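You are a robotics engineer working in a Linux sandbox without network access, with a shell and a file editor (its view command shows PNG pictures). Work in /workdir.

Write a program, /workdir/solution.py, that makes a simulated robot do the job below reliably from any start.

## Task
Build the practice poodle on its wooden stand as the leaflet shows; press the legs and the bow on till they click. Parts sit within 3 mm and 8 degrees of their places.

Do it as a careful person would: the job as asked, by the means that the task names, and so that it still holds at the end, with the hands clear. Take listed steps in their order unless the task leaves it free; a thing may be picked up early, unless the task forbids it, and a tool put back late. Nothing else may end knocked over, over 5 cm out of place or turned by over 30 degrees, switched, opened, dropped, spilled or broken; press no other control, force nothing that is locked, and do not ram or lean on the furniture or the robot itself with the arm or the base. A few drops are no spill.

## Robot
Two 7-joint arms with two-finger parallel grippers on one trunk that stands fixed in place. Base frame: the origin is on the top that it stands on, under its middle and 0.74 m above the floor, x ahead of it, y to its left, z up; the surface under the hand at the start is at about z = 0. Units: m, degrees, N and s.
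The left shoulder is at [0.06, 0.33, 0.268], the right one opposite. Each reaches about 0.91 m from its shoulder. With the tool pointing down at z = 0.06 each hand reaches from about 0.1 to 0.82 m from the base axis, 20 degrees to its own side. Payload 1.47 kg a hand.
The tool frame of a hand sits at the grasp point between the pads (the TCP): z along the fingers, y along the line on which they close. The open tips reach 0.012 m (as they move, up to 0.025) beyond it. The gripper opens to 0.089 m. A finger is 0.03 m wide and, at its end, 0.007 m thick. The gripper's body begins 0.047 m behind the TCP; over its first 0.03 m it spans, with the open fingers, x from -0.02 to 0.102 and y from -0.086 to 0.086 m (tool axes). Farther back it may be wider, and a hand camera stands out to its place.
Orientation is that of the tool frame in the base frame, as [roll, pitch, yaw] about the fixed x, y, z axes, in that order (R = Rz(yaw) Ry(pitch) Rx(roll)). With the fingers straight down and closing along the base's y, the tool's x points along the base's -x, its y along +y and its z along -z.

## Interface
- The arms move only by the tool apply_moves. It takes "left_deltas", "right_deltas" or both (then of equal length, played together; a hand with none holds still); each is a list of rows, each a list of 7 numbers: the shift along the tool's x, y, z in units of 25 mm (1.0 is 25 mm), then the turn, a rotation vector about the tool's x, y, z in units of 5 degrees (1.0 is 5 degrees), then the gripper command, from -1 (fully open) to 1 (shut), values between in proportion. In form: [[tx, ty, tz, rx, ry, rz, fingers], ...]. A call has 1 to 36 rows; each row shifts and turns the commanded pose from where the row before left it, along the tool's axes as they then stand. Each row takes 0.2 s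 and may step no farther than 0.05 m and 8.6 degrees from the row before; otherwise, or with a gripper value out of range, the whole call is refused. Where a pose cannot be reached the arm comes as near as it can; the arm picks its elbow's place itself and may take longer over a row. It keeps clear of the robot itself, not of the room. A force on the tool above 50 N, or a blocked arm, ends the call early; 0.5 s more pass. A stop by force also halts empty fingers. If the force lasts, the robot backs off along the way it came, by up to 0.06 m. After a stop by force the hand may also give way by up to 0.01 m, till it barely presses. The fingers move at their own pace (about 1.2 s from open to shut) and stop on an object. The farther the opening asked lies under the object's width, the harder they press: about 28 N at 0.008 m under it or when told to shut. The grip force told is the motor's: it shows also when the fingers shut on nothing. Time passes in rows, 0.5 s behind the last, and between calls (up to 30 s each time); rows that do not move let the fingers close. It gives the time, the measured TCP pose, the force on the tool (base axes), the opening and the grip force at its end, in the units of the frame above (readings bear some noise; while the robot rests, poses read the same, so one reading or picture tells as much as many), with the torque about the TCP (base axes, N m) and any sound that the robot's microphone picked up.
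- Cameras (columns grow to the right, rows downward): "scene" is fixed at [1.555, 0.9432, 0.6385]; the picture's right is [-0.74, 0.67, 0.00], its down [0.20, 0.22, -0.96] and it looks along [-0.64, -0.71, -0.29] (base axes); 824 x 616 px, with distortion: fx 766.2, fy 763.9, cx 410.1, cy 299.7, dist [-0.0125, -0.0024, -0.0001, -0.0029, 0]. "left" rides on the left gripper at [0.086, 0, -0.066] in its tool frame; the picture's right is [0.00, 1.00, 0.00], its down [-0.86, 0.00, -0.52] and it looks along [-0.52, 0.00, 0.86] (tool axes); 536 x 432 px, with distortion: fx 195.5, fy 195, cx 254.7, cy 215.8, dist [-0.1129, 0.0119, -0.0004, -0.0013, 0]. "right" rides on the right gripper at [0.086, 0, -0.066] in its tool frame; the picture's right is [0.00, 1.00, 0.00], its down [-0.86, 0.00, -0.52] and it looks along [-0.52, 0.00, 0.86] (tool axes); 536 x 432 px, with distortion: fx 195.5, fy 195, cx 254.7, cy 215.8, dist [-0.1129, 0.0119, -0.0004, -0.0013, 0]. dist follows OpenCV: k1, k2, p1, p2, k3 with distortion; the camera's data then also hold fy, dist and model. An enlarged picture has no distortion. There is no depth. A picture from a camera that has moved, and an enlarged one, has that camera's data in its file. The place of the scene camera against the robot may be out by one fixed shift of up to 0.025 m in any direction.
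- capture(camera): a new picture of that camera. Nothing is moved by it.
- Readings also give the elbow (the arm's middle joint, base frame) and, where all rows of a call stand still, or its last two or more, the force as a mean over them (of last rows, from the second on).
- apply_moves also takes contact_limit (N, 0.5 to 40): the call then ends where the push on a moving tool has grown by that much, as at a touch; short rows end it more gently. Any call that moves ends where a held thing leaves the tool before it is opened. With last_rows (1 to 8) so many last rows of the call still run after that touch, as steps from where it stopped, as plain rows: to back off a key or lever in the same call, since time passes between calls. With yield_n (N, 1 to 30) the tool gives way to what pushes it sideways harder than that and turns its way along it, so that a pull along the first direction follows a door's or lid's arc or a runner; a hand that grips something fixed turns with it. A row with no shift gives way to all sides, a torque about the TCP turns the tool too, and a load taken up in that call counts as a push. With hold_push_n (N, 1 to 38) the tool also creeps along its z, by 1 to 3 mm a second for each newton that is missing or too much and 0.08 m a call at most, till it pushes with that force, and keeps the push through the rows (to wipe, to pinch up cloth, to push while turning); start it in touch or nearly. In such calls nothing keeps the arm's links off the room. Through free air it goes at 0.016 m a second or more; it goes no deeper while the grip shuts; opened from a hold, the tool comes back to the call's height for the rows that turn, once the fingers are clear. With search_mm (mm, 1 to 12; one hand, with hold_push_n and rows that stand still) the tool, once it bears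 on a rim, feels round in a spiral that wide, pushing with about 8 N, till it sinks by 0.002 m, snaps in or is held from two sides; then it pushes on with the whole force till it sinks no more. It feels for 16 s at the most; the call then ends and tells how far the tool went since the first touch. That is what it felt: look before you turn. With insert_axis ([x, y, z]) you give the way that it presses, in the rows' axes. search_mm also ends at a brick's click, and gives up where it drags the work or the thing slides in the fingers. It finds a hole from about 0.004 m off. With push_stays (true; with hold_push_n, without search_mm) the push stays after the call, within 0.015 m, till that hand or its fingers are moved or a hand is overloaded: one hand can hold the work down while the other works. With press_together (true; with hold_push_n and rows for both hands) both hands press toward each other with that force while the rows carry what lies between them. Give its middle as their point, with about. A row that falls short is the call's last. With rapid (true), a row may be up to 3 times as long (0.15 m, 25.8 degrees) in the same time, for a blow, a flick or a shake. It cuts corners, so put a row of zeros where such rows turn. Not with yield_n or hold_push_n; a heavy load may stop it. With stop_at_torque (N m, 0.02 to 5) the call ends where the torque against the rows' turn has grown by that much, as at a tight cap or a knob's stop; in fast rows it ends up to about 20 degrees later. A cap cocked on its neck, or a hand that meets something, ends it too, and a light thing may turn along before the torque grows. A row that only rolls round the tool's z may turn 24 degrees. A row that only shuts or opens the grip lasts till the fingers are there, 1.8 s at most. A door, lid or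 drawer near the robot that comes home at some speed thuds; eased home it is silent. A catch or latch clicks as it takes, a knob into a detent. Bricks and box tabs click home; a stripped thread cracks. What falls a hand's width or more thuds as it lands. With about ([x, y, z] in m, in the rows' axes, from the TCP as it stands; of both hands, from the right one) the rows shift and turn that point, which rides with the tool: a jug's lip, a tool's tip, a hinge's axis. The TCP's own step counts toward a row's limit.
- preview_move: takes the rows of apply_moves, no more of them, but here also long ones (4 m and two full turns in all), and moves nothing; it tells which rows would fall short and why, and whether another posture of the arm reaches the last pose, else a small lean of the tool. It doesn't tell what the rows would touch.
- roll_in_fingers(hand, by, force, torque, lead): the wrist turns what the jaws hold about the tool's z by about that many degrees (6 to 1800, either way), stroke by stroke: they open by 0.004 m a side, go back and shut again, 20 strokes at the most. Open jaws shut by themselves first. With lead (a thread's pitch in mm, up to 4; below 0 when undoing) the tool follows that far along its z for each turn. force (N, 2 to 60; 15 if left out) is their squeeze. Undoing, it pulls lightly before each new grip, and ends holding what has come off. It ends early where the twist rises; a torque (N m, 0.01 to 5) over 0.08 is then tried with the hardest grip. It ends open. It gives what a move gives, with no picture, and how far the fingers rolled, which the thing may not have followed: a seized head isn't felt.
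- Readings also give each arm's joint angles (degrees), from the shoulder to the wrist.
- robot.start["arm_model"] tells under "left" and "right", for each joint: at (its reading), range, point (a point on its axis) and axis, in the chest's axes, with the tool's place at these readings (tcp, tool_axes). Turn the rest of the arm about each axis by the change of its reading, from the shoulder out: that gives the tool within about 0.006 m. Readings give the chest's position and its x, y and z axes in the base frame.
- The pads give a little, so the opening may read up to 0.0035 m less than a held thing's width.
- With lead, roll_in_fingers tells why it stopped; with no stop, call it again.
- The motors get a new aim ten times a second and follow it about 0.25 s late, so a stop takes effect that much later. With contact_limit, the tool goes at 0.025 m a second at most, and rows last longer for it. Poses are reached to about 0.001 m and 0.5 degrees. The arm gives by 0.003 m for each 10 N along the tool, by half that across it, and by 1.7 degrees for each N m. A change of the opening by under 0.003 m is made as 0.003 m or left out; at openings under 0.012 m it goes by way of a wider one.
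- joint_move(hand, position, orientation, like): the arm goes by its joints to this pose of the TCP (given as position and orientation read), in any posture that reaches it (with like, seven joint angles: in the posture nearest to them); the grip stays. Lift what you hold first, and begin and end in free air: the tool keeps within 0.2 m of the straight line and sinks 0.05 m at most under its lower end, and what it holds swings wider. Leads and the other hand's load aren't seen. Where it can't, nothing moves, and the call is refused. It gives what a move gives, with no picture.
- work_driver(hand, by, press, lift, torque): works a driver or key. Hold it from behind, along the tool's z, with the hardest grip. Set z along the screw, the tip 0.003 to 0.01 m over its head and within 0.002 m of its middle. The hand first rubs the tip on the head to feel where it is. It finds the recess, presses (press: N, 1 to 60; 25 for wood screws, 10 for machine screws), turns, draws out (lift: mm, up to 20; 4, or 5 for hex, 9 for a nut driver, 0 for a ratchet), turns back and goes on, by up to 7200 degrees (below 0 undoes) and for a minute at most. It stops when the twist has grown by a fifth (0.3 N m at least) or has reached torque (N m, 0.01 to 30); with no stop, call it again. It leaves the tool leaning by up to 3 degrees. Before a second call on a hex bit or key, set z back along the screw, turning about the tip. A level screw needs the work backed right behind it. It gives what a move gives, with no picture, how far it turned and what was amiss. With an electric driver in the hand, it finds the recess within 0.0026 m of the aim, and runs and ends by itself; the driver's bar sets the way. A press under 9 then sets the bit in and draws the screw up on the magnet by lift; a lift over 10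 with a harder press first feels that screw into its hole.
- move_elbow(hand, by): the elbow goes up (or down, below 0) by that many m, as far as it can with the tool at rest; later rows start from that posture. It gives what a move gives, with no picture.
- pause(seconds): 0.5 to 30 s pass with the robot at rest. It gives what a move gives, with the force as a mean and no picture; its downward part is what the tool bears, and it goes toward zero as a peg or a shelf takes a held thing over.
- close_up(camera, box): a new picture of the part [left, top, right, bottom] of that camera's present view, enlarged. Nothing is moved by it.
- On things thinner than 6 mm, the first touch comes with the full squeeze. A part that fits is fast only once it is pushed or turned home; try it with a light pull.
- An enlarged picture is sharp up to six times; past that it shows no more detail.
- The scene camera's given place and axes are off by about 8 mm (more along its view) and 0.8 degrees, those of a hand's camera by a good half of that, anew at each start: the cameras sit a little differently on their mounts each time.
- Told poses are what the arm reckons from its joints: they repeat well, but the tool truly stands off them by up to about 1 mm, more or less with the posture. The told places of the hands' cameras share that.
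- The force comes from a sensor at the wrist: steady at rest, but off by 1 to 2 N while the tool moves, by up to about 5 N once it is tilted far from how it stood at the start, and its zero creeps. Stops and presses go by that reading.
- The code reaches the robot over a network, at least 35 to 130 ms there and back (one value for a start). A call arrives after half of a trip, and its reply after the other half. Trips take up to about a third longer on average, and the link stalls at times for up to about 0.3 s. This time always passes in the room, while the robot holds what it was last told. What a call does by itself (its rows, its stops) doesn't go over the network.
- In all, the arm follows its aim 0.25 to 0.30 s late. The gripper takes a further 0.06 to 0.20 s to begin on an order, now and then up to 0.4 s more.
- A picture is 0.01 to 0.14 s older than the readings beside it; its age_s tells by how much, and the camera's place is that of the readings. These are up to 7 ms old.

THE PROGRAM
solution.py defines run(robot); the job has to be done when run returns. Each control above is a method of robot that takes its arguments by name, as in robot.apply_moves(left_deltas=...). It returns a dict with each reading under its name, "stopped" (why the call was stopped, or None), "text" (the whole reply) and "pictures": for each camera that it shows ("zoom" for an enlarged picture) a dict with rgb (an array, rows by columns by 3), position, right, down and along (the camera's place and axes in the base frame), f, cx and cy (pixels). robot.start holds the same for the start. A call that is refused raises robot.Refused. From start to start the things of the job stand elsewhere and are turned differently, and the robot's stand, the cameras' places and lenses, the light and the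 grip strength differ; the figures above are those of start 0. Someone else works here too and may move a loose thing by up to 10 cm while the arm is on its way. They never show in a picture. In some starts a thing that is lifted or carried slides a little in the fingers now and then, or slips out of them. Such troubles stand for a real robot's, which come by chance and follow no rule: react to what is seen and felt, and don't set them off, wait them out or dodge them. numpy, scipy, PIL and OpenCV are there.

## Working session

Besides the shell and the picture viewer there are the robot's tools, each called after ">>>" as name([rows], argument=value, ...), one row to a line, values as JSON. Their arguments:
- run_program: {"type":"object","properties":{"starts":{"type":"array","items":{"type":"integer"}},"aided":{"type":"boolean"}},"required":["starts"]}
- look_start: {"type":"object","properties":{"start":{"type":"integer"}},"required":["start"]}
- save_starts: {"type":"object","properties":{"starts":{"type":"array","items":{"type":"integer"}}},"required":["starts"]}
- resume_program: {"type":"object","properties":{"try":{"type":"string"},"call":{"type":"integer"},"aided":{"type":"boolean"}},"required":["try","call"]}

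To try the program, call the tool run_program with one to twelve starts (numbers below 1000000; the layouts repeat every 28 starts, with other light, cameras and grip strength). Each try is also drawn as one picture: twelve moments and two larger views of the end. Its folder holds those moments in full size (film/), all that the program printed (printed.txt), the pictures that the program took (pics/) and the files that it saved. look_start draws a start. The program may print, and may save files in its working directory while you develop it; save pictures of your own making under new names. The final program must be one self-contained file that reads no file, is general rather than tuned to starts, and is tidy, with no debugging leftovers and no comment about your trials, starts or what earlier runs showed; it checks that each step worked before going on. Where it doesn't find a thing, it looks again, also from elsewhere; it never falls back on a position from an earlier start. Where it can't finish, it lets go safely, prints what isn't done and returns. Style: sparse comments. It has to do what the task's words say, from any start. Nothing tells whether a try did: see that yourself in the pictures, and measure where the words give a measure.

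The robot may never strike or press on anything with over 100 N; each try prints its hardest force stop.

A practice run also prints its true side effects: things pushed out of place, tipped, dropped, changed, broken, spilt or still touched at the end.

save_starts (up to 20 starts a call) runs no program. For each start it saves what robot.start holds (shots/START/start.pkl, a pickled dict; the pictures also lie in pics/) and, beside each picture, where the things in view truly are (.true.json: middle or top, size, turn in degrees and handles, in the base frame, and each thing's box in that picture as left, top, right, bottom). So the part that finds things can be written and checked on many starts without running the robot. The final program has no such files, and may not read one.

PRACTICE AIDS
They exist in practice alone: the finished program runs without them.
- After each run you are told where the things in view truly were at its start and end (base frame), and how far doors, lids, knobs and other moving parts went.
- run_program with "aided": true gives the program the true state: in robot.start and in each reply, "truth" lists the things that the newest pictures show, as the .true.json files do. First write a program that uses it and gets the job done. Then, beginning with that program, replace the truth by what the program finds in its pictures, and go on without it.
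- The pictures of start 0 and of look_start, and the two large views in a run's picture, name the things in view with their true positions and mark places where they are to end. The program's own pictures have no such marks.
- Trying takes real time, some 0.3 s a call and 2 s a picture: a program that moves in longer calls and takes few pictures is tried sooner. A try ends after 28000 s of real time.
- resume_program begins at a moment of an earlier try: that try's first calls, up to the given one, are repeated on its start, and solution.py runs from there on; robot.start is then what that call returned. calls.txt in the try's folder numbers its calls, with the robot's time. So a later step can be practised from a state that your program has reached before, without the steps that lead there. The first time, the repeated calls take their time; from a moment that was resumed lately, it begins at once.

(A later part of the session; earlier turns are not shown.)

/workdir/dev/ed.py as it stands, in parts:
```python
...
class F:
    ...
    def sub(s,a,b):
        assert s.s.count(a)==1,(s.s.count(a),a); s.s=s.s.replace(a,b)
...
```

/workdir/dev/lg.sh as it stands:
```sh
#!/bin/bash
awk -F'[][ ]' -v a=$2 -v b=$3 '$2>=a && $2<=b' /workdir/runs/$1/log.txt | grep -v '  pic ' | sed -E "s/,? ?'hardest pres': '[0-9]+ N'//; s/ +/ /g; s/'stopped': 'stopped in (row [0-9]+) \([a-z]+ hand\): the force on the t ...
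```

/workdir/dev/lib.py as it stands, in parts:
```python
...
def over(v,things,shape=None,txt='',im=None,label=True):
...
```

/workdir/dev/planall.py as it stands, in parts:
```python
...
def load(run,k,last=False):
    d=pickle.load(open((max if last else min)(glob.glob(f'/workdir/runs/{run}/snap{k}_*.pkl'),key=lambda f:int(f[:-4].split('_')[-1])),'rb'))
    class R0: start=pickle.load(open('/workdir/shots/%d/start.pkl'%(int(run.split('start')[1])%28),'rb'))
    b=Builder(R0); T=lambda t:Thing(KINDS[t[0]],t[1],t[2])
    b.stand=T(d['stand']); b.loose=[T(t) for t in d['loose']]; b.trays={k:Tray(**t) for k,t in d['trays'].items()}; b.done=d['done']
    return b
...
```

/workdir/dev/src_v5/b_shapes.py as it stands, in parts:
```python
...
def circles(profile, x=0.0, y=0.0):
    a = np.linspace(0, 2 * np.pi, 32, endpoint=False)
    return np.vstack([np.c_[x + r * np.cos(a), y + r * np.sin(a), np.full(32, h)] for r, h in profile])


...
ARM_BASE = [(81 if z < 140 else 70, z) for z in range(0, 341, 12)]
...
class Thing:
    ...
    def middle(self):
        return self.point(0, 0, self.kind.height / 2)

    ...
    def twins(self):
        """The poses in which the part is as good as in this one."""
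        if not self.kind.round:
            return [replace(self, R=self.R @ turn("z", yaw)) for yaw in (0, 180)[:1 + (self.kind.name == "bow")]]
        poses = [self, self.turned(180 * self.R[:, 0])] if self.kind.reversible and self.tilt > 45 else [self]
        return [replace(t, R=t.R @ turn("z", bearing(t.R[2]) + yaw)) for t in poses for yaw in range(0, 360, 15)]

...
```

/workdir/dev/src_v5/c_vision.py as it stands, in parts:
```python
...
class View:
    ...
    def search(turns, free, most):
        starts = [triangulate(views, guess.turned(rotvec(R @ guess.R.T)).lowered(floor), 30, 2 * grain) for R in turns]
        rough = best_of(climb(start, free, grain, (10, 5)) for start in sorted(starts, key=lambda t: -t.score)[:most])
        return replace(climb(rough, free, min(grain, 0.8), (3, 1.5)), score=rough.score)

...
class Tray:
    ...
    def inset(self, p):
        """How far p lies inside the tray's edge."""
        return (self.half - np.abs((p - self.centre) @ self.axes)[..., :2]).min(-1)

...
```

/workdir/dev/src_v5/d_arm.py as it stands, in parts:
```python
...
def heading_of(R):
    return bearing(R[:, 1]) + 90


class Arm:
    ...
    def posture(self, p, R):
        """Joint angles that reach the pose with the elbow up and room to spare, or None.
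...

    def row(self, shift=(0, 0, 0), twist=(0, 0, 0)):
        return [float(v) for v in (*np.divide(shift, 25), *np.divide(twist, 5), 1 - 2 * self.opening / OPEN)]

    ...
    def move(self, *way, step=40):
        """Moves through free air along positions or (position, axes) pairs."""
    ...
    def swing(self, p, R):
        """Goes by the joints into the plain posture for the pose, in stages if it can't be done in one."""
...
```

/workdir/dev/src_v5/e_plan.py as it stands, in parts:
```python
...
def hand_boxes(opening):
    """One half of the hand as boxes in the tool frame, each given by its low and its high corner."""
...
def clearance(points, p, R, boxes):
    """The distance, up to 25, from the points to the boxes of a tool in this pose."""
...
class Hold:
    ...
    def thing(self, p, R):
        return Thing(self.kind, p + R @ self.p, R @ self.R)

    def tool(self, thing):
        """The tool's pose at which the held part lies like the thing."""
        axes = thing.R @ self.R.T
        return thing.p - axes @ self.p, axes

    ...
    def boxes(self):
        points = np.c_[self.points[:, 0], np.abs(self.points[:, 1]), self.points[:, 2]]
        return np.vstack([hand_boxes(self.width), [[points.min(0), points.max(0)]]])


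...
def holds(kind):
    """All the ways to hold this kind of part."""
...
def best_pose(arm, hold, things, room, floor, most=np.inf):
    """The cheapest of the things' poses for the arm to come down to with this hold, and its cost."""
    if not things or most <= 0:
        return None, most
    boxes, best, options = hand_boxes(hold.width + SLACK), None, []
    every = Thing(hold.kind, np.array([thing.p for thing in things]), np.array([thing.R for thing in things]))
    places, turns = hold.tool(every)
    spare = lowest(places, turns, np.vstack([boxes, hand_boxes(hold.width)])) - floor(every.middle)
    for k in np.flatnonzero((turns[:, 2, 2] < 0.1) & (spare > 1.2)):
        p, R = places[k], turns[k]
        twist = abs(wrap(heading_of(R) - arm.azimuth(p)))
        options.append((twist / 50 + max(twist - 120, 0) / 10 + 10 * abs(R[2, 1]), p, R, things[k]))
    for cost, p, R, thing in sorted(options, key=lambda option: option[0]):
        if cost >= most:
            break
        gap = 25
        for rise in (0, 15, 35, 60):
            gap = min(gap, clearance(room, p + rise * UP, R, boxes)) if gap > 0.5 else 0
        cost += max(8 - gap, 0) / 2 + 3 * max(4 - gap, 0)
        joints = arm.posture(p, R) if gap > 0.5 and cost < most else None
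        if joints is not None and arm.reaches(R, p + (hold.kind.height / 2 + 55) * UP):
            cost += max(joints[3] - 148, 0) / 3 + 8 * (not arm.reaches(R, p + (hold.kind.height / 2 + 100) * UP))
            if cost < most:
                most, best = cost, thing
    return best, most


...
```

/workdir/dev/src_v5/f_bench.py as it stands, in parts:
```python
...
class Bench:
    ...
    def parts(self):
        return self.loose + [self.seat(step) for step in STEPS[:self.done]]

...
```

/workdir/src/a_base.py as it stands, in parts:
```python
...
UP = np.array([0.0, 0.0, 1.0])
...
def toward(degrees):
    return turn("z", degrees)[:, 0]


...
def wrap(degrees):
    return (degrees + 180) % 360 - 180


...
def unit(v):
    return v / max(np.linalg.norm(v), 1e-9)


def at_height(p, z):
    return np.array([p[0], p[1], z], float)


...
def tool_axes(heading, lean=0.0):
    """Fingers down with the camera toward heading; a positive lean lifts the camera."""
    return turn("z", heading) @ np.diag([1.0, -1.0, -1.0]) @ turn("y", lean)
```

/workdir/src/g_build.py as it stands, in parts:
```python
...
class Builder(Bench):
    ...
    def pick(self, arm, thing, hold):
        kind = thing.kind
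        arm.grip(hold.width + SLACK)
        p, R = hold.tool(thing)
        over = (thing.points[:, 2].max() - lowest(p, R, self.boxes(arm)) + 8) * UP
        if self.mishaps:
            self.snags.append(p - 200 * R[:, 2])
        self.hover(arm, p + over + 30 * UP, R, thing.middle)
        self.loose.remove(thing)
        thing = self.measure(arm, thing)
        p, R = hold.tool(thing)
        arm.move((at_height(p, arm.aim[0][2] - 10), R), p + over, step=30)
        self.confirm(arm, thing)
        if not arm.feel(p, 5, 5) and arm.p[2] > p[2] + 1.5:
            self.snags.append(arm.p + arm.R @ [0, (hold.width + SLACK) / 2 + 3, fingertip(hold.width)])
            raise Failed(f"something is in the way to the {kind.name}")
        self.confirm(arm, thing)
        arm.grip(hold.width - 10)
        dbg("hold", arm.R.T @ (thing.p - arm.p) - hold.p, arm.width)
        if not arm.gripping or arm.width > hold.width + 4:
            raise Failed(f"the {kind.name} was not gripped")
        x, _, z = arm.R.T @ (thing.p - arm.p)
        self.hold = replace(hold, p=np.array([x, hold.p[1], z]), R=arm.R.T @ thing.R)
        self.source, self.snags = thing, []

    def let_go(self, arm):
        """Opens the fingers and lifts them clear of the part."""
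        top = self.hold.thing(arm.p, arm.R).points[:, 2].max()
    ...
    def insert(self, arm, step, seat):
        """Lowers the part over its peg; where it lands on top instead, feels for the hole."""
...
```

```bash
cd /workdir && awk '/STEP 14/{f=1} /STEP 15/{f=0} f' runs/030_start34/log.txt | grep -v ' pic ' | sed -n 14,75p | sed -E 's/ +/ /g'| cut -c1-200; for n in $(seq 5001 5079); do [ $((n%28)) = 6 -o $((n%28)) = 21 ] && echo -n "$n($((n%28))) "; done; python - <<'E'
import json,glob
for n in (6,21):
    for f in glob.glob(f'shots/{n}/pics/*scene*.true.json'):
        d=json.load(open(f)); 
        L=d if isinstance(d,list) else d.get('things',d)
        print(n,[(t['name'],[round(1000*x) for x in t.get('middle',[0,0])[:2]]) for t in L if t.get('middle',[0,0])[1]>0])
E
```

```text
[449 690] r apply 5 {} [173.1 356.2 156.1] [179.9, 24.0, -15.2] F [0.1, 0.6, 0.1] w 41.8 0.0 [72, 53, 1, 51, 23, 76, 82] 
[450 692] r joint 0 [358.3 -31.4 418.9] [-179.9, -10.0, 44.7] F [-0.3, 0.3, 0.2] w 41.8 0.0 [-19, -28, 45, 104, 24, 86, -19] 
[451 692] seen 147 stand | stand [410.9 22.2 0. ] 128.3 s0.45 | stand [411.2 21.6 0. ] 128.4 s0.67 | stand [428.7 0.5 0. ] -51.9 s0.31
[452 695] r joint 0 [ 480.3 -328.3 419.9] [-179.9, -10.0, 0.1] F [-0.2, 0.1, 0.1] w 41.8 0.0 [-20, -18, 16, 105, 6, 81, -5] 
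[453 696] l joint 0 [287.6 233.7 419.9] [179.9, -10.1, -23.0] F [0.7, 0.5, 0.4] w 64.4 0.1 [23, -49, 0, 126, 0, 92, 0] 
[454 696] seen 148 sharp 0.75 | collar [174.2 356.6 0. ] 0.0 s0.78
[455 698] l apply 1 {} [287.5 233.2 420.2] [179.9, -10.1, -23.2] F [0.9, 0.2, 0.7] w 88.9 0.1 [23, -49, 0, 126, 0, 92, 0] 
[456 700] l joint 0 [197.7 362.7 80.9] [180.0, 24.2, 13.3] F [0.6, -0.1, 0.8] w 88.9 0.1 [-13, -31, 0, 170, 0, 65, 0] 
[457 700] plan left 0 10.0 [15. 0. 28.4] clear [4.0, 4.0] tilt 0.0
[458 705] l apply 1 {} [198.1 362.7 81.2] [-180.0, 24.1, 13.2] F [0.4, 0.0, 0.8] w 42.5 0.1 [-13, -31, 0, 170, 0, 65, 0] 
[459 710] l joint 0 [178.6 355.2 357.2] [180.0, 35.7, -15.1] F [0.0, 0.1, 0.6] w 42.5 0.1 [3, -39, 0, 130, -7, 124, -13] 
[460 710] seen 150 meas | collar [172.1 355.6 0. ] 0.0 s0.77
[460 710] seen 150 mark | collar [172.3 355.5 0. ] 0.0 s0.67
[461 715] l apply 14 {} [176.3 354.5 46.4] [179.9, 36.0, -15.1] F [0.0, -0.4, 0.8] w 42.5 0.0 [77, -115, -89, 158, -65, 138, 59] 
[462 715] seen 151 confirm [-2.2 0.2 1.6] 0.67 | collar [169.6 356. 0. ] 0.0 s0.67
[463 716] l apply 4 {'contact_limit': 5} [175.8 354.4 31.7] [-180.0, 36.0, -15.1] F [0.7, -0.1, 0.9] w 42.5 0.1 [75, -107, -92, 159, -69, 131, 54] 
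[464 716] seen 152 confirm [-2.7 0.2 2. ] 0.45 | collar [169. 356. 0.] 0.0 s0.45
[465 718] l apply 1 {} [175.9 354.3 31.8] [-180.0, 35.9, -15.1] F [0.5, -0.1, 0.9] w 32.8 23.7 [75, -108, -92, 159, -69, 131, 54] 
[465 718] hold [ 0.6 -0.2 -0.4] 32.8
[466 722] l apply 17 {} [175.8 354.4 381.8] [-180.0, 35.9, -15.1] F [0.7, 0.2, 0.8] w 32.8 24.0 [90, -70, -39, 123, -6, 138, 60] 
[467 724] l joint 0 [326.8 67. 380.9] [-179.9, 35.9, -6.5] F [0.4, 0.1, 0.6] w 32.8 23.6 [31, 6, 1, 85, 17, 119, 31] 
[468 726] l apply 5 {} [327.1 67.3 301. ] [-179.8, 35.9, -6.4] F [0.4, -0.2, 1.3] w 32.8 23.6 [31, 5, 1, 99, 16, 107, 27] 
[469 726] seen 153 peg [ 0. -1.] | stand [411.1 19.5 0. ] 128.6 s0.57
[470 728] l apply 7 {} [382.8 60.2 291.7] [-179.9, 35.9, -6.4] F [0.6, -0.2, 1.0] w 32.8 23.5 [30, 16, 1, 87, 14, 109, 25] 
[471 728] seen 154 peg [ 0.3 -0.8] | stand [411.3 19.8 0. ] 128.6 s0.69
[472 730] l apply 7 {} [382.7 59.9 261.7] [-179.8, 35.9, -6.4] F [0.8, 0.1, 0.9] w 32.8 23.9 [30, 16, 1, 91, 14, 105, 24] 
[473 732] l apply 9 {'contact_limit': 6} [382.9 59.7 225.8] [-179.8, 35.9, -6.4] F [0.2, 0.4, 1.2] w 32.8 23.1 [30, 17, 1, 95, 14, 99, 23] {'stopped': 'stopped in row 9 (left hand): the force on the t
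[473 732] inserted [ 0.2 -0.3 -1. ]
[474 734] l apply 1 {} [382.9 59.8 226.1] [-179.8, 35.9, -6.4] F [0.6, 0.2, 1.0] w 42.1 0.1 [30, 17, 1, 95, 14, 99, 23] 
[475 735] l apply 5 {} [382.5 59.7 258.7] [-179.9, 35.9, -6.4] F [0.1, -0.2, 1.1] w 42.1 0.0 [29, 16, 1, 91, 14, 104, 24] 
[476 735] seen 155 check [-0.5 -0.5] 0.0 | collar [378.4 59.9 195. ] 8.6 s0.55
5005(21) 5018(6) 5033(21) 5046(6) 5061(21) 5074(6) 6 []
21 []
```

```bash
cd /workdir && ls dev; cat dev/hoverall.py | head -40; grep -l preview_move dev/* runs/*/calls.txt 2>/dev/null | head; cat dev/ed.py
```

```text
build.py
cal4.npy
cal7left.npy
cal7right.npy
camstats.py
debug.py
drop.py
ed.py
ev.sh
hoverall.py
lg.sh
lib.py
mont.py
p1.py
p2.py
p3.py
p4.py
p5.py
p6.py
pegs.py
planall.py
ref.py
refit.py
rehunt.py
rep.py
s2.sh
s3.sh
show.py
slides.py
src_v1
src_v2
src_v3
src_v4
src_v5
sum.sh
track.py
vis0.py
x0.py
import sys; sys.path.insert(0,'/workdir/dev')
from planall import *
for run in sys.argv[1:]:
    b=load(run,0); out=[]; got=[]
    b.travel=lambda arm,p,R: got.append((p,R))
    for step in STEPS:
        kind=step.kind; t0=time.time()
        ts=sorted((t for t in b.loose if t.kind is kind), key=lambda t: apart(t.p, b.stand.p))
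        if not ts: out.append(kind.name+':missing'); b.done+=1; continue
        thing=ts[0]; P=plan(b,step,thing); s=''
        if not P: s='NONE'
        else:
            arm,hold,goal,rank=P
            if arm.side!=kind.side or rank: s+=arm.side[0]+'R'*rank
            b.loose.remove(thing)
            if not rank:
                b.hold=hold; p,R=hold.tool(goal); spot=b.stand.point(*step.points.mean(0))
                b.hover(arm,p+(step.rise + 25 + 1.3 * min(step.kind.radius, 30)) * UP,R,spot)
                q=got[-1][0]; off=turn('z',heading_of(R)).T@(q+R@arm.camera-spot)
                seen=arm.would_see(spot,q,R) and off_line(hold.points, arm.camera, R.T @ (spot - q)) >= 12
                if abs(off[1])>1 or not seen or off[0]<-95: s+=str(off.round().astype(int))+('' if seen else 'HIDDEN')
                b.hold=None
        if time.time()-t0>4: s+='(%.0fs)'%(time.time()-t0)
        if s: out.append(kind.name[:4]+kind.name[-1]+':'+s)
        b.done+=1
    print(run,int(run.split('start')[1])%28,*out,flush=True)
dev/p4.py
runs/008_start6/calls.txt
runs/021_start0/calls.txt
runs/023_start0/calls.txt
import re
class F:
    def __init__(s,n):
        import glob; s.f=glob.glob(f'/workdir/src/{n}_*.py')[0] if len(n)==1 else n; s.s=open(s.f).read()
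    def __enter__(s): return s
    def __exit__(s,*a):
        if a[0] is None: compile(s.s,s.f,'exec'); open(s.f,'w').write(s.s)
    def sub(s,a,b):
        assert s.s.count(a)==1,(s.s.count(a),a); s.s=s.s.replace(a,b)
    def fn(s,name,new):
        m=list(re.finditer(r'(?m)^( *)(def|class) %s\b'%name,s.s)); assert len(m)==1,(name,len(m)); m=m[0]
        e=re.compile(r'(?m)\n+(?=^ {0,%d}\S|\Z)'%len(m.group(1))).search(s.s,m.end())
        if new.strip(): s.s=s.s[:m.start()]+new.strip('\n')+s.s[e.start():]
        else: s.s=s.s[:m.start()]+s.s[e.end():]
```

```bash
cd /workdir && cat dev/p4.py; cat dev/planall.py; cat dev/lib.py | head -30; head -c 1800 runs/008_start6/printed.txt
```

```text
def run(robot):
    import re
    b=Builder(robot)
    for arm in b.arms.values(): arm.swing(*arm.station); arm.grip(42)
    def probe(arm,base,az,heading,lean,zs,r0=300):
        R=tool_axes(heading,lean); p=base+r0*toward(az)+330*UP
        try: arm.swing(p,R)
        except Failed as e: return print(arm.side,az,heading,lean,e)
        out=[]
        for z in zs:
            rows=[arm.row(R.T@((z-330)*UP))]+[arm.row(R.T@(-(r0-200)*toward(az)))]+[arm.row(R.T@(-4*toward(az)))]*34
            r=robot.preview_move(**{arm.side+'_deltas':rows})
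            m=re.search(r'\(row (\d+): ([^;]*)',r['text'])
            out.append('%d:%d%s'%(z,200-4*(int(m.group(1))-2),m.group(2)[-4:]) if m else '%d:-'%z)
        print(arm.side,az,heading,lean,*out); return r
    arm=b.arms['left']; base=np.array([60.,330,0])
    for h,l in ((13,-24),(43,-24),(43,-36),(-17,-24),(73,-24)): r=probe(arm,base,13,h,l,(25,50,75,100,150,220))
    print({k:v for k,v in r.items() if k!='pictures' and not k.startswith(('left_','right_','chest'))})
    arm.swing(*arm.station); arm=b.arms['right']
    for h,l in ((-30,0),(0,0),(60,0),(0,-24)): r=probe(arm,base,-30,h,l,(25,50,75,100,150))
    for az,h in ((0,0),(0,90),(25,25),(-25,-25)): r=probe(arm,np.zeros(3),az,h,0,(25,100,200,300),340)
    r=robot.preview_move(right_deltas=[arm.row((0,0,-20))]); print({k:v for k,v in r.items() if k!='pictures' and not k.startswith(('left_','right_','chest'))})
    arm.swing(*arm.station)
# offline: plans every step of every layout from the true places
import sys; sys.path.insert(0,'/workdir/dev')
from lib import *
def load(run,k,last=False):
    d=pickle.load(open((max if last else min)(glob.glob(f'/workdir/runs/{run}/snap{k}_*.pkl'),key=lambda f:int(f[:-4].split('_')[-1])),'rb'))
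    class R0: start=pickle.load(open('/workdir/shots/%d/start.pkl'%(int(run.split('start')[1])%28),'rb'))
    b=Builder(R0); T=lambda t:Thing(KINDS[t[0]],t[1],t[2])
    b.stand=T(d['stand']); b.loose=[T(t) for t in d['loose']]; b.trays={k:Tray(**t) for k,t in d['trays'].items()}; b.done=d['done']
    return b
def plan(b,step,thing):
    for arm in b.arms.values(): arm.obstacles = np.array([max(part.points, key=UP.dot) for part in (b.stand, *b.parts())])
    choices = [(arm, 5 * (side != step.kind.side), b.goals(arm,step,thing)) for side, arm in b.arms.items() if apart(thing.middle, arm.shoulder) < 830]
    return plan_move(thing,choices,b.room(without=thing),b.floor)
if __name__=='__main__':
  for run in sys.argv[1:]:
    b=load(run,0); out=[]
    for step in STEPS:
        kind=step.kind; t0=time.time()
        thing=sorted((t for t in b.loose if t.kind is kind), key=lambda t: apart(t.p, b.stand.p))[0]
        P=plan(b,step,thing)
        if not P or P[0].side!=kind.side or P[1].cost>0 or P[3] or time.time()-t0>3: out.append('%s:%s'%(kind.name[:4]+kind.name[-1],'%s%.0f%s'%(P[0].side[0],P[1].cost,'R'*P[3]) if P else 'NONE')+('(%.0fs)'%(time.time()-t0) if time.time()-t0>3 else ''))
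        b.loose.remove(thing); b.done+=1
    print(run,*out,flush=True)
import glob,pickle,json,sys,time
for f in sorted(glob.glob('/workdir/src/[a-y]_*.py')): exec(compile(open(f).read(),f,'exec'))
dbg=print; mark=lambda *a:None
np.set_printoptions(precision=2,suppress=True,linewidth=200)
def hcat(ims,name='/workdir/v/a.png'):
    ims=[np.dstack([np.uint8(np.clip(m,0,1)*255)]*3) if m.ndim==2 else m for m in ims]
    H=max(m.shape[0] for m in ims)
    o=np.hstack([np.pad(m,((0,H-m.shape[0]),(0,4),(0,0))) for m in ims])
    if name: cv2.imwrite(name,o[...,::-1])
    return o
def vcat(ims,name='/workdir/v/a.png'):
    W=max(m.shape[1] for m in ims)
    o=np.vstack([np.pad(m,((0,4),(0,W-m.shape[1]),(0,0))) for m in ims])
    if name: cv2.imwrite(name,o[...,::-1])
    return o
def sheet(ims,cols=3,scale=1,name='/workdir/v/a.png'):
    if scale!=1: ims=[cv2.resize(m,None,fx=scale,fy=scale,interpolation=cv2.INTER_AREA) for m in ims]
    vcat([hcat(ims[k:k+cols],None) for k in range(0,len(ims),cols)],name)
def over(v,things,shape=None,txt='',im=None,label=True):
    im=np.ascontiguousarray(v.rgb.copy()) if im is None else im
    for t in things:
        side=np.sign(t.R[:,2]@(v.eye-t.p))
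        for pc in shape or t.kind.shape:
            if pc.facing in (0,side):
                h=cv2.convexHull(np.rint(np.clip(v.pixel(t.p+pc.points@t.R.T),-1e4,1e4)*16).astype(np.int32)); cv2.polylines(im,[h],True,(0,255,0),1,cv2.LINE_AA,4)
        if label: cv2.putText(im,'%s %.2f'%(t.kind.name[:7],t.score),tuple(int(x) for x in v.pixel(t.middle)),0,0.45,(255,255,0),1,cv2.LINE_AA)
    cv2.putText(im,txt,(3,16),0,0.55,(0,0,0),3,cv2.LINE_AA);cv2.putText(im,txt,(3,16),0,0.55,(255,255,0),1,cv2.LINE_AA)
    return im
go right [ 0.45 -0.3   0.34] err mm [-0.5  0.2 -0.2] [-0.1 -0.   0. ] None F [-0.1, 0.0, 0.2] pics [] t 3.0 2.2 [-31.4, -20.1, 29.6, 115.8, 9.7, 82.0, 175.3]
jm left [0.36 0.3  0.2 ] err mm [-0.1  0.  -0.2] [0.1 0.  0. ] None t 6.9 2.8 [  6. -32.  -0. 151.  -0.  61.   6.] 0.0 [5.2, -32.2, 0.5, 151.0, 0.1, 61.2, 5.6]
dict_keys(['stopped', 'text', 'left hand would fall short', 'truth', 'pictures'])
13 0 0 0.035 left hand would fall short: row 6, 7, 8, 9 (row 6: joint 4 at its end (1 is at the shoulder); short by 0.02 m and 0.0 degrees; no clear posture reaches the last pose from here; it does with the tool turned by [-25.0, 16.0, 0.0] degrees about the base axes)
13 0 0 0.15 left hand would fall short: row 8, 9 (row 8: the arm would meet the robot's body; short by 0.009 m and 0.0 degrees; no clear posture reaches the last pose from here; it does with the tool turned by [-3.0, 15.0, 0.0] degrees about the base axes)
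13 0 0 0.28 every row is in reach
13 80 0 0.035 left hand would fall short: row 6, 7, 8, 9 (row 6: the arm would meet the robot's body; short by 0.019 m and 0.0 degrees; no clear posture reaches the last pose from here)
13 80 0 0.15 left hand would fall short: row 7, 8, 9 (row 7: the arm would meet the robot's body; short by 0.011 m and 0.0 degrees; no clear posture reaches the last pose from here)
13 80 0 0.28 left hand would fall short: row 8, 9 (row 8: the arm would meet the robot's body; short by 0.006 m and 0.0 degrees; no clear posture reaches the last pose from here)
13 0 -20 0.035 every row is in reach
13 0 -20 0.15 every row is in reach
13 0 -20 0.28 every row is in reach
13 170 30 0.035 left hand would fall short: row 8, 9 (row 8: the arm would meet the robot's body; short by 0.013 m and 0.0 degrees; no clear posture reaches the last pose from here; i
```

```bash
cd /workdir && cat > dev/x1.py <<'E'
import sys; sys.path.insert(0,'/workdir/dev')
from planall import *
b=load('039_start5074',14); thing=[t for t in b.loose if t.kind.name=='collar'][0]
for arm in b.arms.values(): arm.obstacles = np.array([max(part.points, key=UP.dot) for part in (b.stand, *b.parts())])
room=b.room(without=thing); base=circles(ARM_BASE,*b.arms['left'].shoulder[:2])
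print(thing.p,b.trays['left'].inset(thing.p),[(t.kind.name,t.middle.round()) for t in b.loose])
seen={}
for hold in holds(thing.kind):
    for tw in thing.twins():
        p,R=hold.tool(tw); key=(round(np.degrees(np.arcsin(R[2,0]))),round(wrap(heading_of(R))))
        if R[2,2]>0: continue
        for s,arm in b.arms.items():
            if (s,key) in seen: continue
            g,c=best_pose(arm,hold,[tw],room,b.floor)
            if g:
                bx=hand_boxes(42)
                seen[s,key]=(p,R)
                print(s,key,'hold %.1f pose %.1f'%(hold.cost,c),'gap %.1f'%clearance(room,p,R,bx),'base',[round(clearance(base,p+r*UP,R,bx)) for r in (0,35,70)],arm.posture(p,R).round().astype(int))
pickle.dump(seen,open('dev/x1.pk','wb'))
E
python dev/x1.py; cat runs/021_start0/printed.txt runs/023_start0/printed.txt | cut -c1-200 | head -40
```

```text
[171.84 356.71   0.  ] -28.49353538778999 [('collar', array([172., 357.,   6.])), ('head', array([230., 117.,  40.])), ('topknot', array([158., 218.,  15.])), ('bow', array([204., 288.,  11.])), ('ear', array([296., 245.,  24.])), ('ear', array([296., 162.,  24.]))]
left (-36, 0) hold 9.2 pose 18.1 gap 1.4 base [9, 10, 10] [ -7  -9   0 168  -5  57  -3]
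left (-36, -45) hold 9.2 pose 23.1 gap 2.4 base [2, 2, 3] [ 16 -15   0 174 -20  55 -12]
left (-36, -30) hold 9.2 pose 22.2 gap 2.5 base [2, 3, 4] [  9 -12   0 171 -15  56  -9]
left (-36, -15) hold 9.2 pose 9.6 gap 4.1 base [7, 7, 7] [  1 -11   0 169 -10  57  -6]
left (-36, 45) hold 30.0 pose 21.5 gap 0.6 base [7, 8, 8] [-30 -10   0 169  11  57   7]
left (-36, 75) hold 30.0 pose 22.0 gap 1.1 base [2, 2, 3] [-45 -15   0 174  21  55  13]
left (-24, 45) hold 133.0 pose 24.0 gap 0.7 base [12, 12, 11] [-27 -26   0 178   9  51  11]
left (-24, 15) hold 135.5 pose 23.6 gap 0.7 base [15, 15, 16] [-14 -28   0 178   0  54   1]
left (-36, 60) hold 136.5 pose 19.2 gap 1.5 base [7, 7, 7] [-38 -13   0 170  15  57  10]
right (-36, -15) hold 136.5 pose 15.5 gap 0.7 base [10, 10, 10] [69 65  0 54 38 70 68]
right 13 13 0 out of the right arm's reach
right 13 13 -24 out of the right arm's reach
right 13 103 0 out of the right arm's reach
right -30 -30 0 30 (120, 'the arm would meet the other arm')
right -30 -30 0 120 (128, 'the arm would meet the other arm')
right -30 -30 -24 30 (84, "the arm would meet the robot's body")
right -30 -30 -24 120 (80, 'the arm would meet the other arm')
right -30 150 0 30 (176, "the arm would meet the robot's body")
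right -30 150 0 120 (172, 'the arm would meet the other arm')
left 13 13 0 30 (172, "the arm would meet the robot's body")
left 13 13 0 120 (120, "the arm would meet the robot's body")
left 13 13 -24 30 (88, "the arm would meet the robot's body")
left 13 13 -24 120 (80, "the arm would meet the robot's body")
left 13 103 0 30 (172, "the arm would meet the robot's body")
left 13 103 0 120 (156, "the arm would meet the robot's body")
left -30 -30 0 30 (172, "the arm would meet the robot's body")
left -30 -30 0 120 (120, "the arm would meet the robot's body")
left -30 -30 -24 30 (84, "the arm would meet the robot's body")
left -30 -30 -24 120 (80, "the arm would meet the robot's body")
real 30 cpu 0 calls [28, 30.1] pics 0
left 13 13 -24 25:92body 50:100body 75:100body 100:100body 150:92body 220:84body
left 13 43 -24 25:100body 50:112body 75:112body 100:112body 150:104body 220:92body
left 13 43 -36 25:100body 50:112body 75:112body 100:112body 150:104body 220:96body
left 13 -17 -24 25:104body 50:112body 75:112body 100:112body 150:104body 220:92body
left 13 73 -24 25:112body 50:120body 75:116body 100:116body 150:104body 220:108body
{'stopped': None, 'text': "left hand would fall short: row 25, 26, 27, 28, 29, 30, 31, 32, 33, 34, 35, 36 (row 25: the arm would meet the robot's body; short by 0.004 m and 0.0 degrees; no clear postu
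right -30 -30 0 25:120 arm 50:120 arm 75:120 arm 100:120 arm 150:136 arm
right -30 0 0 25:120 arm 50:120 arm 75:120 arm 100:116 arm 150:136 arm
right -30 60 0 25:148body 50:140body 75:136body 100:136body 150:136 arm
right -30 0 -24 25:104body 50:112body 75:112body 100:112body 150:100body
right 0 0 0 25:68body 100:- 200:- 300:-
right 0 90 0 25:100body 100:72body 200:- 300:-
right 25 25 0 25:68body 100:- 200:- 300:-
right -25 -25 0 25:68body 100:- 200:- 300:-
{'stopped': None, 'text': 'every row is in reach', 'every row is in reach': ''}
real 61 cpu 1 calls [86, 46.1] pics 0
```

```bash
cd /workdir && grep "hand ou" runs/039_start5074/log.txt | sed -E 's/ +/ /g; s/F \[[^]]*\]//' | cut -c1-200; dev/lg.sh 039_start5074 548 556 200; python - <<'E'
import pickle
for n in (6,5018,5046,5074):
    s=pickle.load(open(f'shots/{n}/start.pkl','rb')); print(n,s['chest position'],s['chest axes'],s['arm_model']['left']['point'][0])
E
```

```text
[422 691] l apply 15 {} [175.2 355.3 101.6] [179.9, 36.0, -15.2]  w 42.5 0.1 [3, -27, -1, 166, -8, 76, -8] {'left hand ou': "row 12 (row 12: the arm would meet the robot's body; short b"}
[435 731] l apply 15 {} [174. 355.6 101.7] [179.8, 36.1, -15.2]  w 41.5 0.0 [3, -28, -1, 166, -8, 76, -8] {'left hand ou': "row 12 (row 12: the arm would meet the robot's body; short b"}
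[448 771] l apply 15 {} [173.2 357.8 101.3] [-179.9, 36.1, 45.0]  w 42.0 0.0 [-30, -28, 0, 167, 8, 76, 9] {'left hand ou': "row 12 (row 12: the arm would meet the robot's body; short b"}
[463 817] l apply 15 {} [175. 353.6 102.7] [179.9, 36.1, -45.0]  w 42.0 0.0 [22, -34, -3, 170, -17, 77, -16] {'left hand ou': "row 12 (row 12: the arm would meet the robot's body; short b"}
[478 862] l apply 15 {} [172.1 358.4 105. ] [180.0, 36.1, 75.0]  w 41.5 0.2 [-41, -37, -6, 172, 13, 77, 22] {'left hand ou': "row 12 (row 12: the arm would meet the robot's body; short b"}
[496 920] l apply 15 {} [175.3 355.1 99.3] [179.8, 36.4, -14.9]  w 41.5 0.0 [3, -26, -1, 166, -8, 76, -7] {'left hand ou': "row 12 (row 12: the arm would meet the robot's body; short b"}
[509 962] l apply 15 {} [174.1 357.3 102.2] [-179.9, 36.1, 45.0]  w 42.5 0.0 [-30, -28, 0, 167, 8, 77, 10] {'left hand ou': "row 12 (row 12: the arm would meet the robot's body; short b"}
[524 1007] l apply 15 {} [174.8 354.2 104.5] [179.8, 35.8, -45.0]  w 42.0 0.0 [22, -35, -3, 170, -17, 78, -16] {'left hand ou': "row 12 (row 12: the arm would meet the robot's body; short b"}
[539 1052] l apply 15 {} [172.7 359.3 105.3] [-179.9, 36.2, 75.0]  w 41.5 0.1 [-42, -36, -5, 171, 13, 77, 22] {'left hand ou': "row 12 (row 12: the arm would meet the robot's body; short b"}
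[548 1065] plan left 1 135.5 [13.5 -0. 34.3] clear [0.5, 22.8] tilt 0.0
[549 1076] l apply 1  [196. 363.3 81.1] [179.8, 24.0, 13.1] F [0.9, -0.2, -0.5] w 42.0 0.0 [-13, -32, 0, 171, 0, 65, 0] 
[550 1096] l joint 0 [173.9 357.3 166.7] [-180.0, 23.9, 15.0] F [0.7, -0.2, -0.4] w 42.0 0.1 [-13, -51, 0, 165, 0, 90, 1] 
[551 1096] seen 172 meas | collar [171.2 355.5 0. ] 0.0 s0.83
[551 1096] seen 172 mark | collar [171.1 355.4 0. ] 0.0 s0.72
[552 1098] l apply 8  [172.2 356.2 46.8] [180.0, 24.1, 15.0] F [1.0, -0.2, -0.3] w 42.0 0.1 [-13, -31, 0, 177, 0, 57, 1] 
[553 1098] seen 173 confirm [ 0.4 -0.4 -0.2] 0.78 | collar [171.3 355.8 0. ] 0.0 s0.78
[554 1099] l apply 2 {cl5} [172.4 356.2 37.1] [180.0, 24.1, 15.0] F [-0.3, 0.1, -0.2] w 42.0 0.0 [-13, -28, 0, 178, 0, 54, 0] 
[555 1099] seen 174 confirm [ 0.2 0.1 -0.1] 0.75 | collar [171.3 355.3 0. ] 0.0 s0.75
[556 1101] l apply 1  [174.7 356.3 39.7] [-179.7, 23.7, 15.1] F [0.5, -0.3, 0.6] w 22.7 0.0 [-13, -28, 0, 177, 0, 54, 1] {'stopped': 'stopped in row 1 (left hand): the held thing left the tool; '}
[556 1101] hold [-0.9 0.2 3.6] 22.7
[556 1101] TROUBLE the collar was not gripped
6 [0.0001, -0.0, 0.2681] [[1.0, 0.0005, 0.0], [-0.0005, 1.0, 0.0], [0.0, 0.0, 1.0]] [0.06, 0.33, 0.0]
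5018 [-0.0001, -0.0, 0.268] [[1.0, 0.0005, 0.0], [-0.0005, 1.0, 0.0], [0.0, 0.0, 1.0]] [0.06, 0.33, 0.0]
5046 [0.0001, 0.0001, 0.2681] [[1.0, 0.0, 0.0], [0.0, 1.0, 0.0], [0.0, 0.0, 1.0]] [0.06, 0.33, 0.0]
5074 [0.0002, 0.0, 0.2682] [[1.0, 0.0005, 0.0], [-0.0005, 1.0, 0.0], [0.0, 0.0, 1.0]] [0.06, 0.33, 0.0]
```

```bash
cd /workdir && cat > dev/p7.py <<'E'
def run(robot):
    import re
    arm=Arm(robot,'left'); arm.opening=42; base=np.array([60.,330,0])
    for heading,lean in ((-15,-36),(0,-36),(13,-36),(45,-36),(-15,-24),(0,-24),(13,-24)):
        R=tool_axes(heading,lean); arm.swing(base+160*toward(13)+130*UP,R); out=[]
        for z in (32,40,50,65,80,100):
            rows=[arm.row(R.T@((z-130)*UP))]+[arm.row(R.T@(-2*toward(13)))]*35
            r=robot.preview_move(left_deltas=rows)
            m=re.search(r'\(row (\d+): ([^;]*)',r['text'])
            out.append('%d:%d%s'%(z,160-2*(int(m.group(1))-1),m.group(2)[-4:]) if m else '%d:-'%z)
        print(heading,lean,*out)
        out=[]
        for r0 in (112,116,120,124,128):
            rows=[arm.row(R.T@((r0-160)*toward(13)))]+[arm.row(R.T@(-33*UP))]*3
            r=robot.preview_move(left_deltas=rows)
            m=re.search(r'\(row (\d+): ([^;]*); short by (\S+)',r['text'])
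            out.append('%d:%s'%(r0,(m.group(1),m.group(3)) if m else '-'))
        print('   down',*out)
E
python dev/build.py dev/p7.py
```

```text
1678 lines
```

>>> resume_program(try="039_start5074", call=420, aided=true)

```text
start 5074: the program ran to its end; ended at 688 s after 0 calls; force stops 0; side effects: none; picture: runs/040_start5074/film.png
truly, at the start (base frame, m): poodle stand middle [0.411, 0.02, 0.019], turned 128.0 degrees; ankle pompom middle [0.728, -0.222, 0.018], turned 132.0 degrees; ankle pompom middle [0.691, -0.181, 0.018], turned 132.0 degrees; ankle pompom middle [0.655, -0.14, 0.018], turned 132.0 degrees; ankle pompom middle [0.618, -0.099, 0.018], turned 132.0 degrees; poodle body middle [0.581, -0.267, 0.064], turned 132.0 degrees; hip rosette middle [0.681, -0.264, 0.014], turned 132.0 degrees; hip rosette middle [0.641, -0.22, 0.014], turned 132.0 degrees; poodle tail middle [0.57, -0.143, 0.032], turned 132.0 degrees; tail pompom middle [0.605, -0.179, 0.02], turned 132.0 degrees; neck ruff middle [0.372, 0.241, 0.016], turned 131.0 degrees; poodle collar middle [0.172, 0.356, 0.006], turned -9.0 degrees; poodle head middle [0.218, 0.128, 0.041], turned 131.0 degrees; poodle ear middle [0.296, 0.161, 0.025], turned 131.0 degrees; poodle ear middle [0.296, 0.244, 0.025], turned 41.0 degrees; topknot middle [0.158, 0.217, 0.015], turned 72.0 degrees
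truly, at the end (base frame, m): poodle stand middle [0.411, 0.019, 0.019], turned 128.0 degrees; ankle pompom middle [0.456, -0.005, 0.048], turned 154.0 degrees; ankle pompom middle [0.396, 0.069, 0.048], turned -160.0 degrees; ankle pompom middle [0.424, -0.031, 0.048], turned -175.0 degrees; ankle pompom middle [0.365, 0.044, 0.048], turned -160.0 degrees; poodle body middle [0.411, 0.019, 0.163], turned 128.0 degrees; hip rosette middle [0.446, -0.001, 0.176], turned 169.0 degrees; hip rosette middle [0.422, -0.02, 0.176], turned 141.0 degrees; poodle tail middle [0.455, -0.036, 0.192], turned 156.0 degrees; tail pompom middle [0.455, -0.036, 0.222], turned -151.0 degrees; neck ruff middle [0.379, 0.06, 0.184], turned 125.0 degrees; poodle collar middle [0.172, 0.356, 0.006], turned -9.0 degrees; poodle head middle [0.218, 0.128, 0.041], turned 131.0 degrees; poodle ear middle [0.296, 0.161, 0.025], turned 131.0 degrees; poodle ear middle [0.296, 0.244, 0.025], turned 41.0 degrees; topknot middle [0.158, 0.217, 0.015], turned 72.0 degrees
Traceback (most recent call last):
  File "solution.py", line 1675, in run
    try: _run(_Spy(robot))
         ~~~~^^^^^^^^^^^^^
  File "solution.py", line 1619, in run
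    arm=Arm(robot,'left'); arm.opening=42; base=np.array([60.,330,0])
  File "solution.py", line 633, in __init__
    picture = start["pictures"][side]
              ~~~~~~~~~~~~~~~~~^^^^^^
KeyError: 'left'

real 0 cpu 1 calls [0, 0.0] pics 0
```

```bash
cd /workdir && sed -i "s/arm=Arm(robot,'left');/arm=restore(robot).arms['left']; arm.read(robot.start); arm.aim=arm.p,arm.R;/" dev/p7.py && python dev/build.py runs/039_start5074/snap14_416.pkl dev/p7.py
```

```text
resume at call 416
1689 lines
```

>>> resume_program(try="039_start5074", call=420, aided=true)

```text
start 5074: the program ran to its end; ended at 700 s after 84 calls; force stops 0; side effects: none; picture: runs/041_start5074/film.png
truly, at the start (base frame, m): poodle stand middle [0.411, 0.02, 0.019], turned 128.0 degrees; ankle pompom middle [0.728, -0.222, 0.018], turned 132.0 degrees; ankle pompom middle [0.691, -0.181, 0.018], turned 132.0 degrees; ankle pompom middle [0.655, -0.14, 0.018], turned 132.0 degrees; ankle pompom middle [0.618, -0.099, 0.018], turned 132.0 degrees; poodle body middle [0.581, -0.267, 0.064], turned 132.0 degrees; hip rosette middle [0.681, -0.264, 0.014], turned 132.0 degrees; hip rosette middle [0.641, -0.22, 0.014], turned 132.0 degrees; poodle tail middle [0.57, -0.143, 0.032], turned 132.0 degrees; tail pompom middle [0.605, -0.179, 0.02], turned 132.0 degrees; neck ruff middle [0.372, 0.241, 0.016], turned 131.0 degrees; poodle collar middle [0.172, 0.356, 0.006], turned -9.0 degrees; poodle head middle [0.218, 0.128, 0.041], turned 131.0 degrees; poodle ear middle [0.296, 0.161, 0.025], turned 131.0 degrees; poodle ear middle [0.296, 0.244, 0.025], turned 41.0 degrees; topknot middle [0.158, 0.217, 0.015], turned 72.0 degrees
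truly, at the end (base frame, m): poodle stand middle [0.411, 0.019, 0.019], turned 128.0 degrees; ankle pompom middle [0.456, -0.005, 0.048], turned 154.0 degrees; ankle pompom middle [0.396, 0.069, 0.048], turned -160.0 degrees; ankle pompom middle [0.424, -0.031, 0.048], turned -175.0 degrees; ankle pompom middle [0.365, 0.044, 0.048], turned -160.0 degrees; poodle body middle [0.411, 0.019, 0.163], turned 128.0 degrees; hip rosette middle [0.446, -0.001, 0.176], turned 169.0 degrees; hip rosette middle [0.422, -0.02, 0.176], turned 141.0 degrees; poodle tail middle [0.455, -0.036, 0.192], turned 156.0 degrees; tail pompom middle [0.455, -0.036, 0.222], turned -151.0 degrees; neck ruff middle [0.379, 0.06, 0.184], turned 125.0 degrees; poodle collar middle [0.172, 0.356, 0.006], turned -9.0 degrees; poodle head middle [0.218, 0.128, 0.041], turned 131.0 degrees; poodle ear middle [0.296, 0.161, 0.025], turned 131.0 degrees; poodle ear middle [0.296, 0.244, 0.025], turned 41.0 degrees; topknot middle [0.158, 0.217, 0.015], turned 72.0 degrees
-15 -36 32:106body 40:112body 50:114body 65:114body 80:- 100:-
   down 112:('2', '0.01') 116:('2', '0.007') 120:- 124:- 128:-
0 -36 32:100body 40:106body 50:110body 65:110body 80:- 100:-
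   down 112:('2', '0.006') 116:- 120:- 124:- 128:-
13 -36 32:94body 40:100body 50:104body 65:104body 80:- 100:-
   down 112:- 116:- 120:- 124:- 128:-
45 -36 32:108body 40:114body 50:116body 65:116body 80:- 100:-
   down 112:('2', '0.01') 116:('2', '0.006') 120:- 124:- 128:-
-15 -24 32:104body 40:108body 50:112body 65:112body 80:- 100:-
   down 112:('2', '0.012') 116:('2', '0.008') 120:- 124:- 128:-
0 -24 32:98body 40:102body 50:108body 65:108body 80:- 100:-
   down 112:- 116:- 120:- 124:- 128:-
13 -24 32:92body 40:96body 50:100body 65:100body 80:- 100:-
   down 112:- 116:- 120:- 124:- 128:-
real 21 cpu 0 calls [500, 699.0] pics 0
```

```bash
cd /workdir && python - <<'E'
import sys; sys.path.insert(0,'dev')
from ed import F
with F('d') as f:
    f.sub('''    def row(self, shift''','''    def way_out(self, p, R):
        """The line on which the hand comes to p and leaves: straight up, but slanting away from a foot close by."""
        away = min((at_height(p - self.shoulder * [1, side, 1], 0) for side in (1, -1)), key=np.linalg.norm)
        along = toward(heading_of(R))
        return UP + 0.6 * (along @ unit(away)) * along if np.linalg.norm(away) < 135 else UP

    def row(self, shift''')
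with F('e') as f:
    f.sub('''        gap = 25
''','''        gap, out = 25, arm.way_out(p, R)
''')
    f.sub('p + rise * UP, R, boxes)) if gap','p + rise * out, R, boxes)) if gap')
with F('g') as f:
    f.sub('self.boxes(arm)) + 8) * UP','self.boxes(arm)) + 8) * arm.way_out(p, R)')
    f.sub('arm.move((at_height(p, arm.aim[0][2] - 10), R), p + over, step=30)','arm.move((at_height(p + over, arm.aim[0][2] - 10), R), p + over, step=30)')
    f.sub('''        self.source, self.snags = thing, []
''','''        self.source, self.snags = thing, []
        if over[:2].any():
            arm.move(p + over, step=10)
''')
E
python dev/build.py runs/039_start5074/snap14_416.pkl
```

```text
resume at call 416
1678 lines
```

>>> resume_program(try="039_start5074", call=416)

```text
start 5074: the program ran to its end; ended at 1107 s after 206 calls; force stops 0; side effects: none; picture: runs/042_start5074/film.png
truly, at the start (base frame, m): poodle stand middle [0.411, 0.02, 0.019], turned 128.0 degrees; ankle pompom middle [0.728, -0.222, 0.018], turned 132.0 degrees; ankle pompom middle [0.691, -0.181, 0.018], turned 132.0 degrees; ankle pompom middle [0.655, -0.14, 0.018], turned 132.0 degrees; ankle pompom middle [0.618, -0.099, 0.018], turned 132.0 degrees; poodle body middle [0.581, -0.267, 0.064], turned 132.0 degrees; hip rosette middle [0.681, -0.264, 0.014], turned 132.0 degrees; hip rosette middle [0.641, -0.22, 0.014], turned 132.0 degrees; poodle tail middle [0.57, -0.143, 0.032], turned 132.0 degrees; tail pompom middle [0.605, -0.179, 0.02], turned 132.0 degrees; neck ruff middle [0.372, 0.241, 0.016], turned 131.0 degrees; poodle collar middle [0.172, 0.356, 0.006], turned -9.0 degrees; poodle head middle [0.218, 0.128, 0.041], turned 131.0 degrees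; poodle ear middle [0.296, 0.161, 0.025], turned 131.0 degrees; poodle ear middle [0.296, 0.244, 0.025], turned 41.0 degrees; topknot middle [0.158, 0.217, 0.015], turned 72.0 degrees
truly, at the end (base frame, m): poodle stand middle [0.411, 0.019, 0.019], turned 128.0 degrees; ankle pompom middle [0.456, -0.005, 0.048], turned 154.0 degrees; ankle pompom middle [0.396, 0.069, 0.048], turned -160.0 degrees; ankle pompom middle [0.424, -0.031, 0.048], turned -175.0 degrees; ankle pompom middle [0.365, 0.044, 0.048], turned -160.0 degrees; poodle body middle [0.411, 0.019, 0.163], turned 128.0 degrees; hip rosette middle [0.447, -0.001, 0.176], turned 169.0 degrees; hip rosette middle [0.423, -0.02, 0.176], turned 140.0 degrees; poodle tail middle [0.455, -0.036, 0.192], turned 156.0 degrees; tail pompom middle [0.455, -0.036, 0.222], turned -151.0 degrees; neck ruff middle [0.38, 0.06, 0.184], turned 125.0 degrees; poodle collar middle [0.38, 0.06, 0.201], turned 0.0 degrees; poodle head middle [0.369, 0.073, 0.245], turned 128.0 degrees; poodle ear middle [0.353, 0.039, 0.233], turned 111.0 degrees; poodle ear middle [0.406, 0.081, 0.233], turned 5.0 degrees; topknot middle [0.379, 0.06, 0.259], turned 113.0 degrees
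topknot: joint_move was refused: it found no way there; nothing moved
topknot: joint_move was refused: it found no way there; nothing moved
real 692 cpu 155 calls [622, 1106.6] pics 56
```

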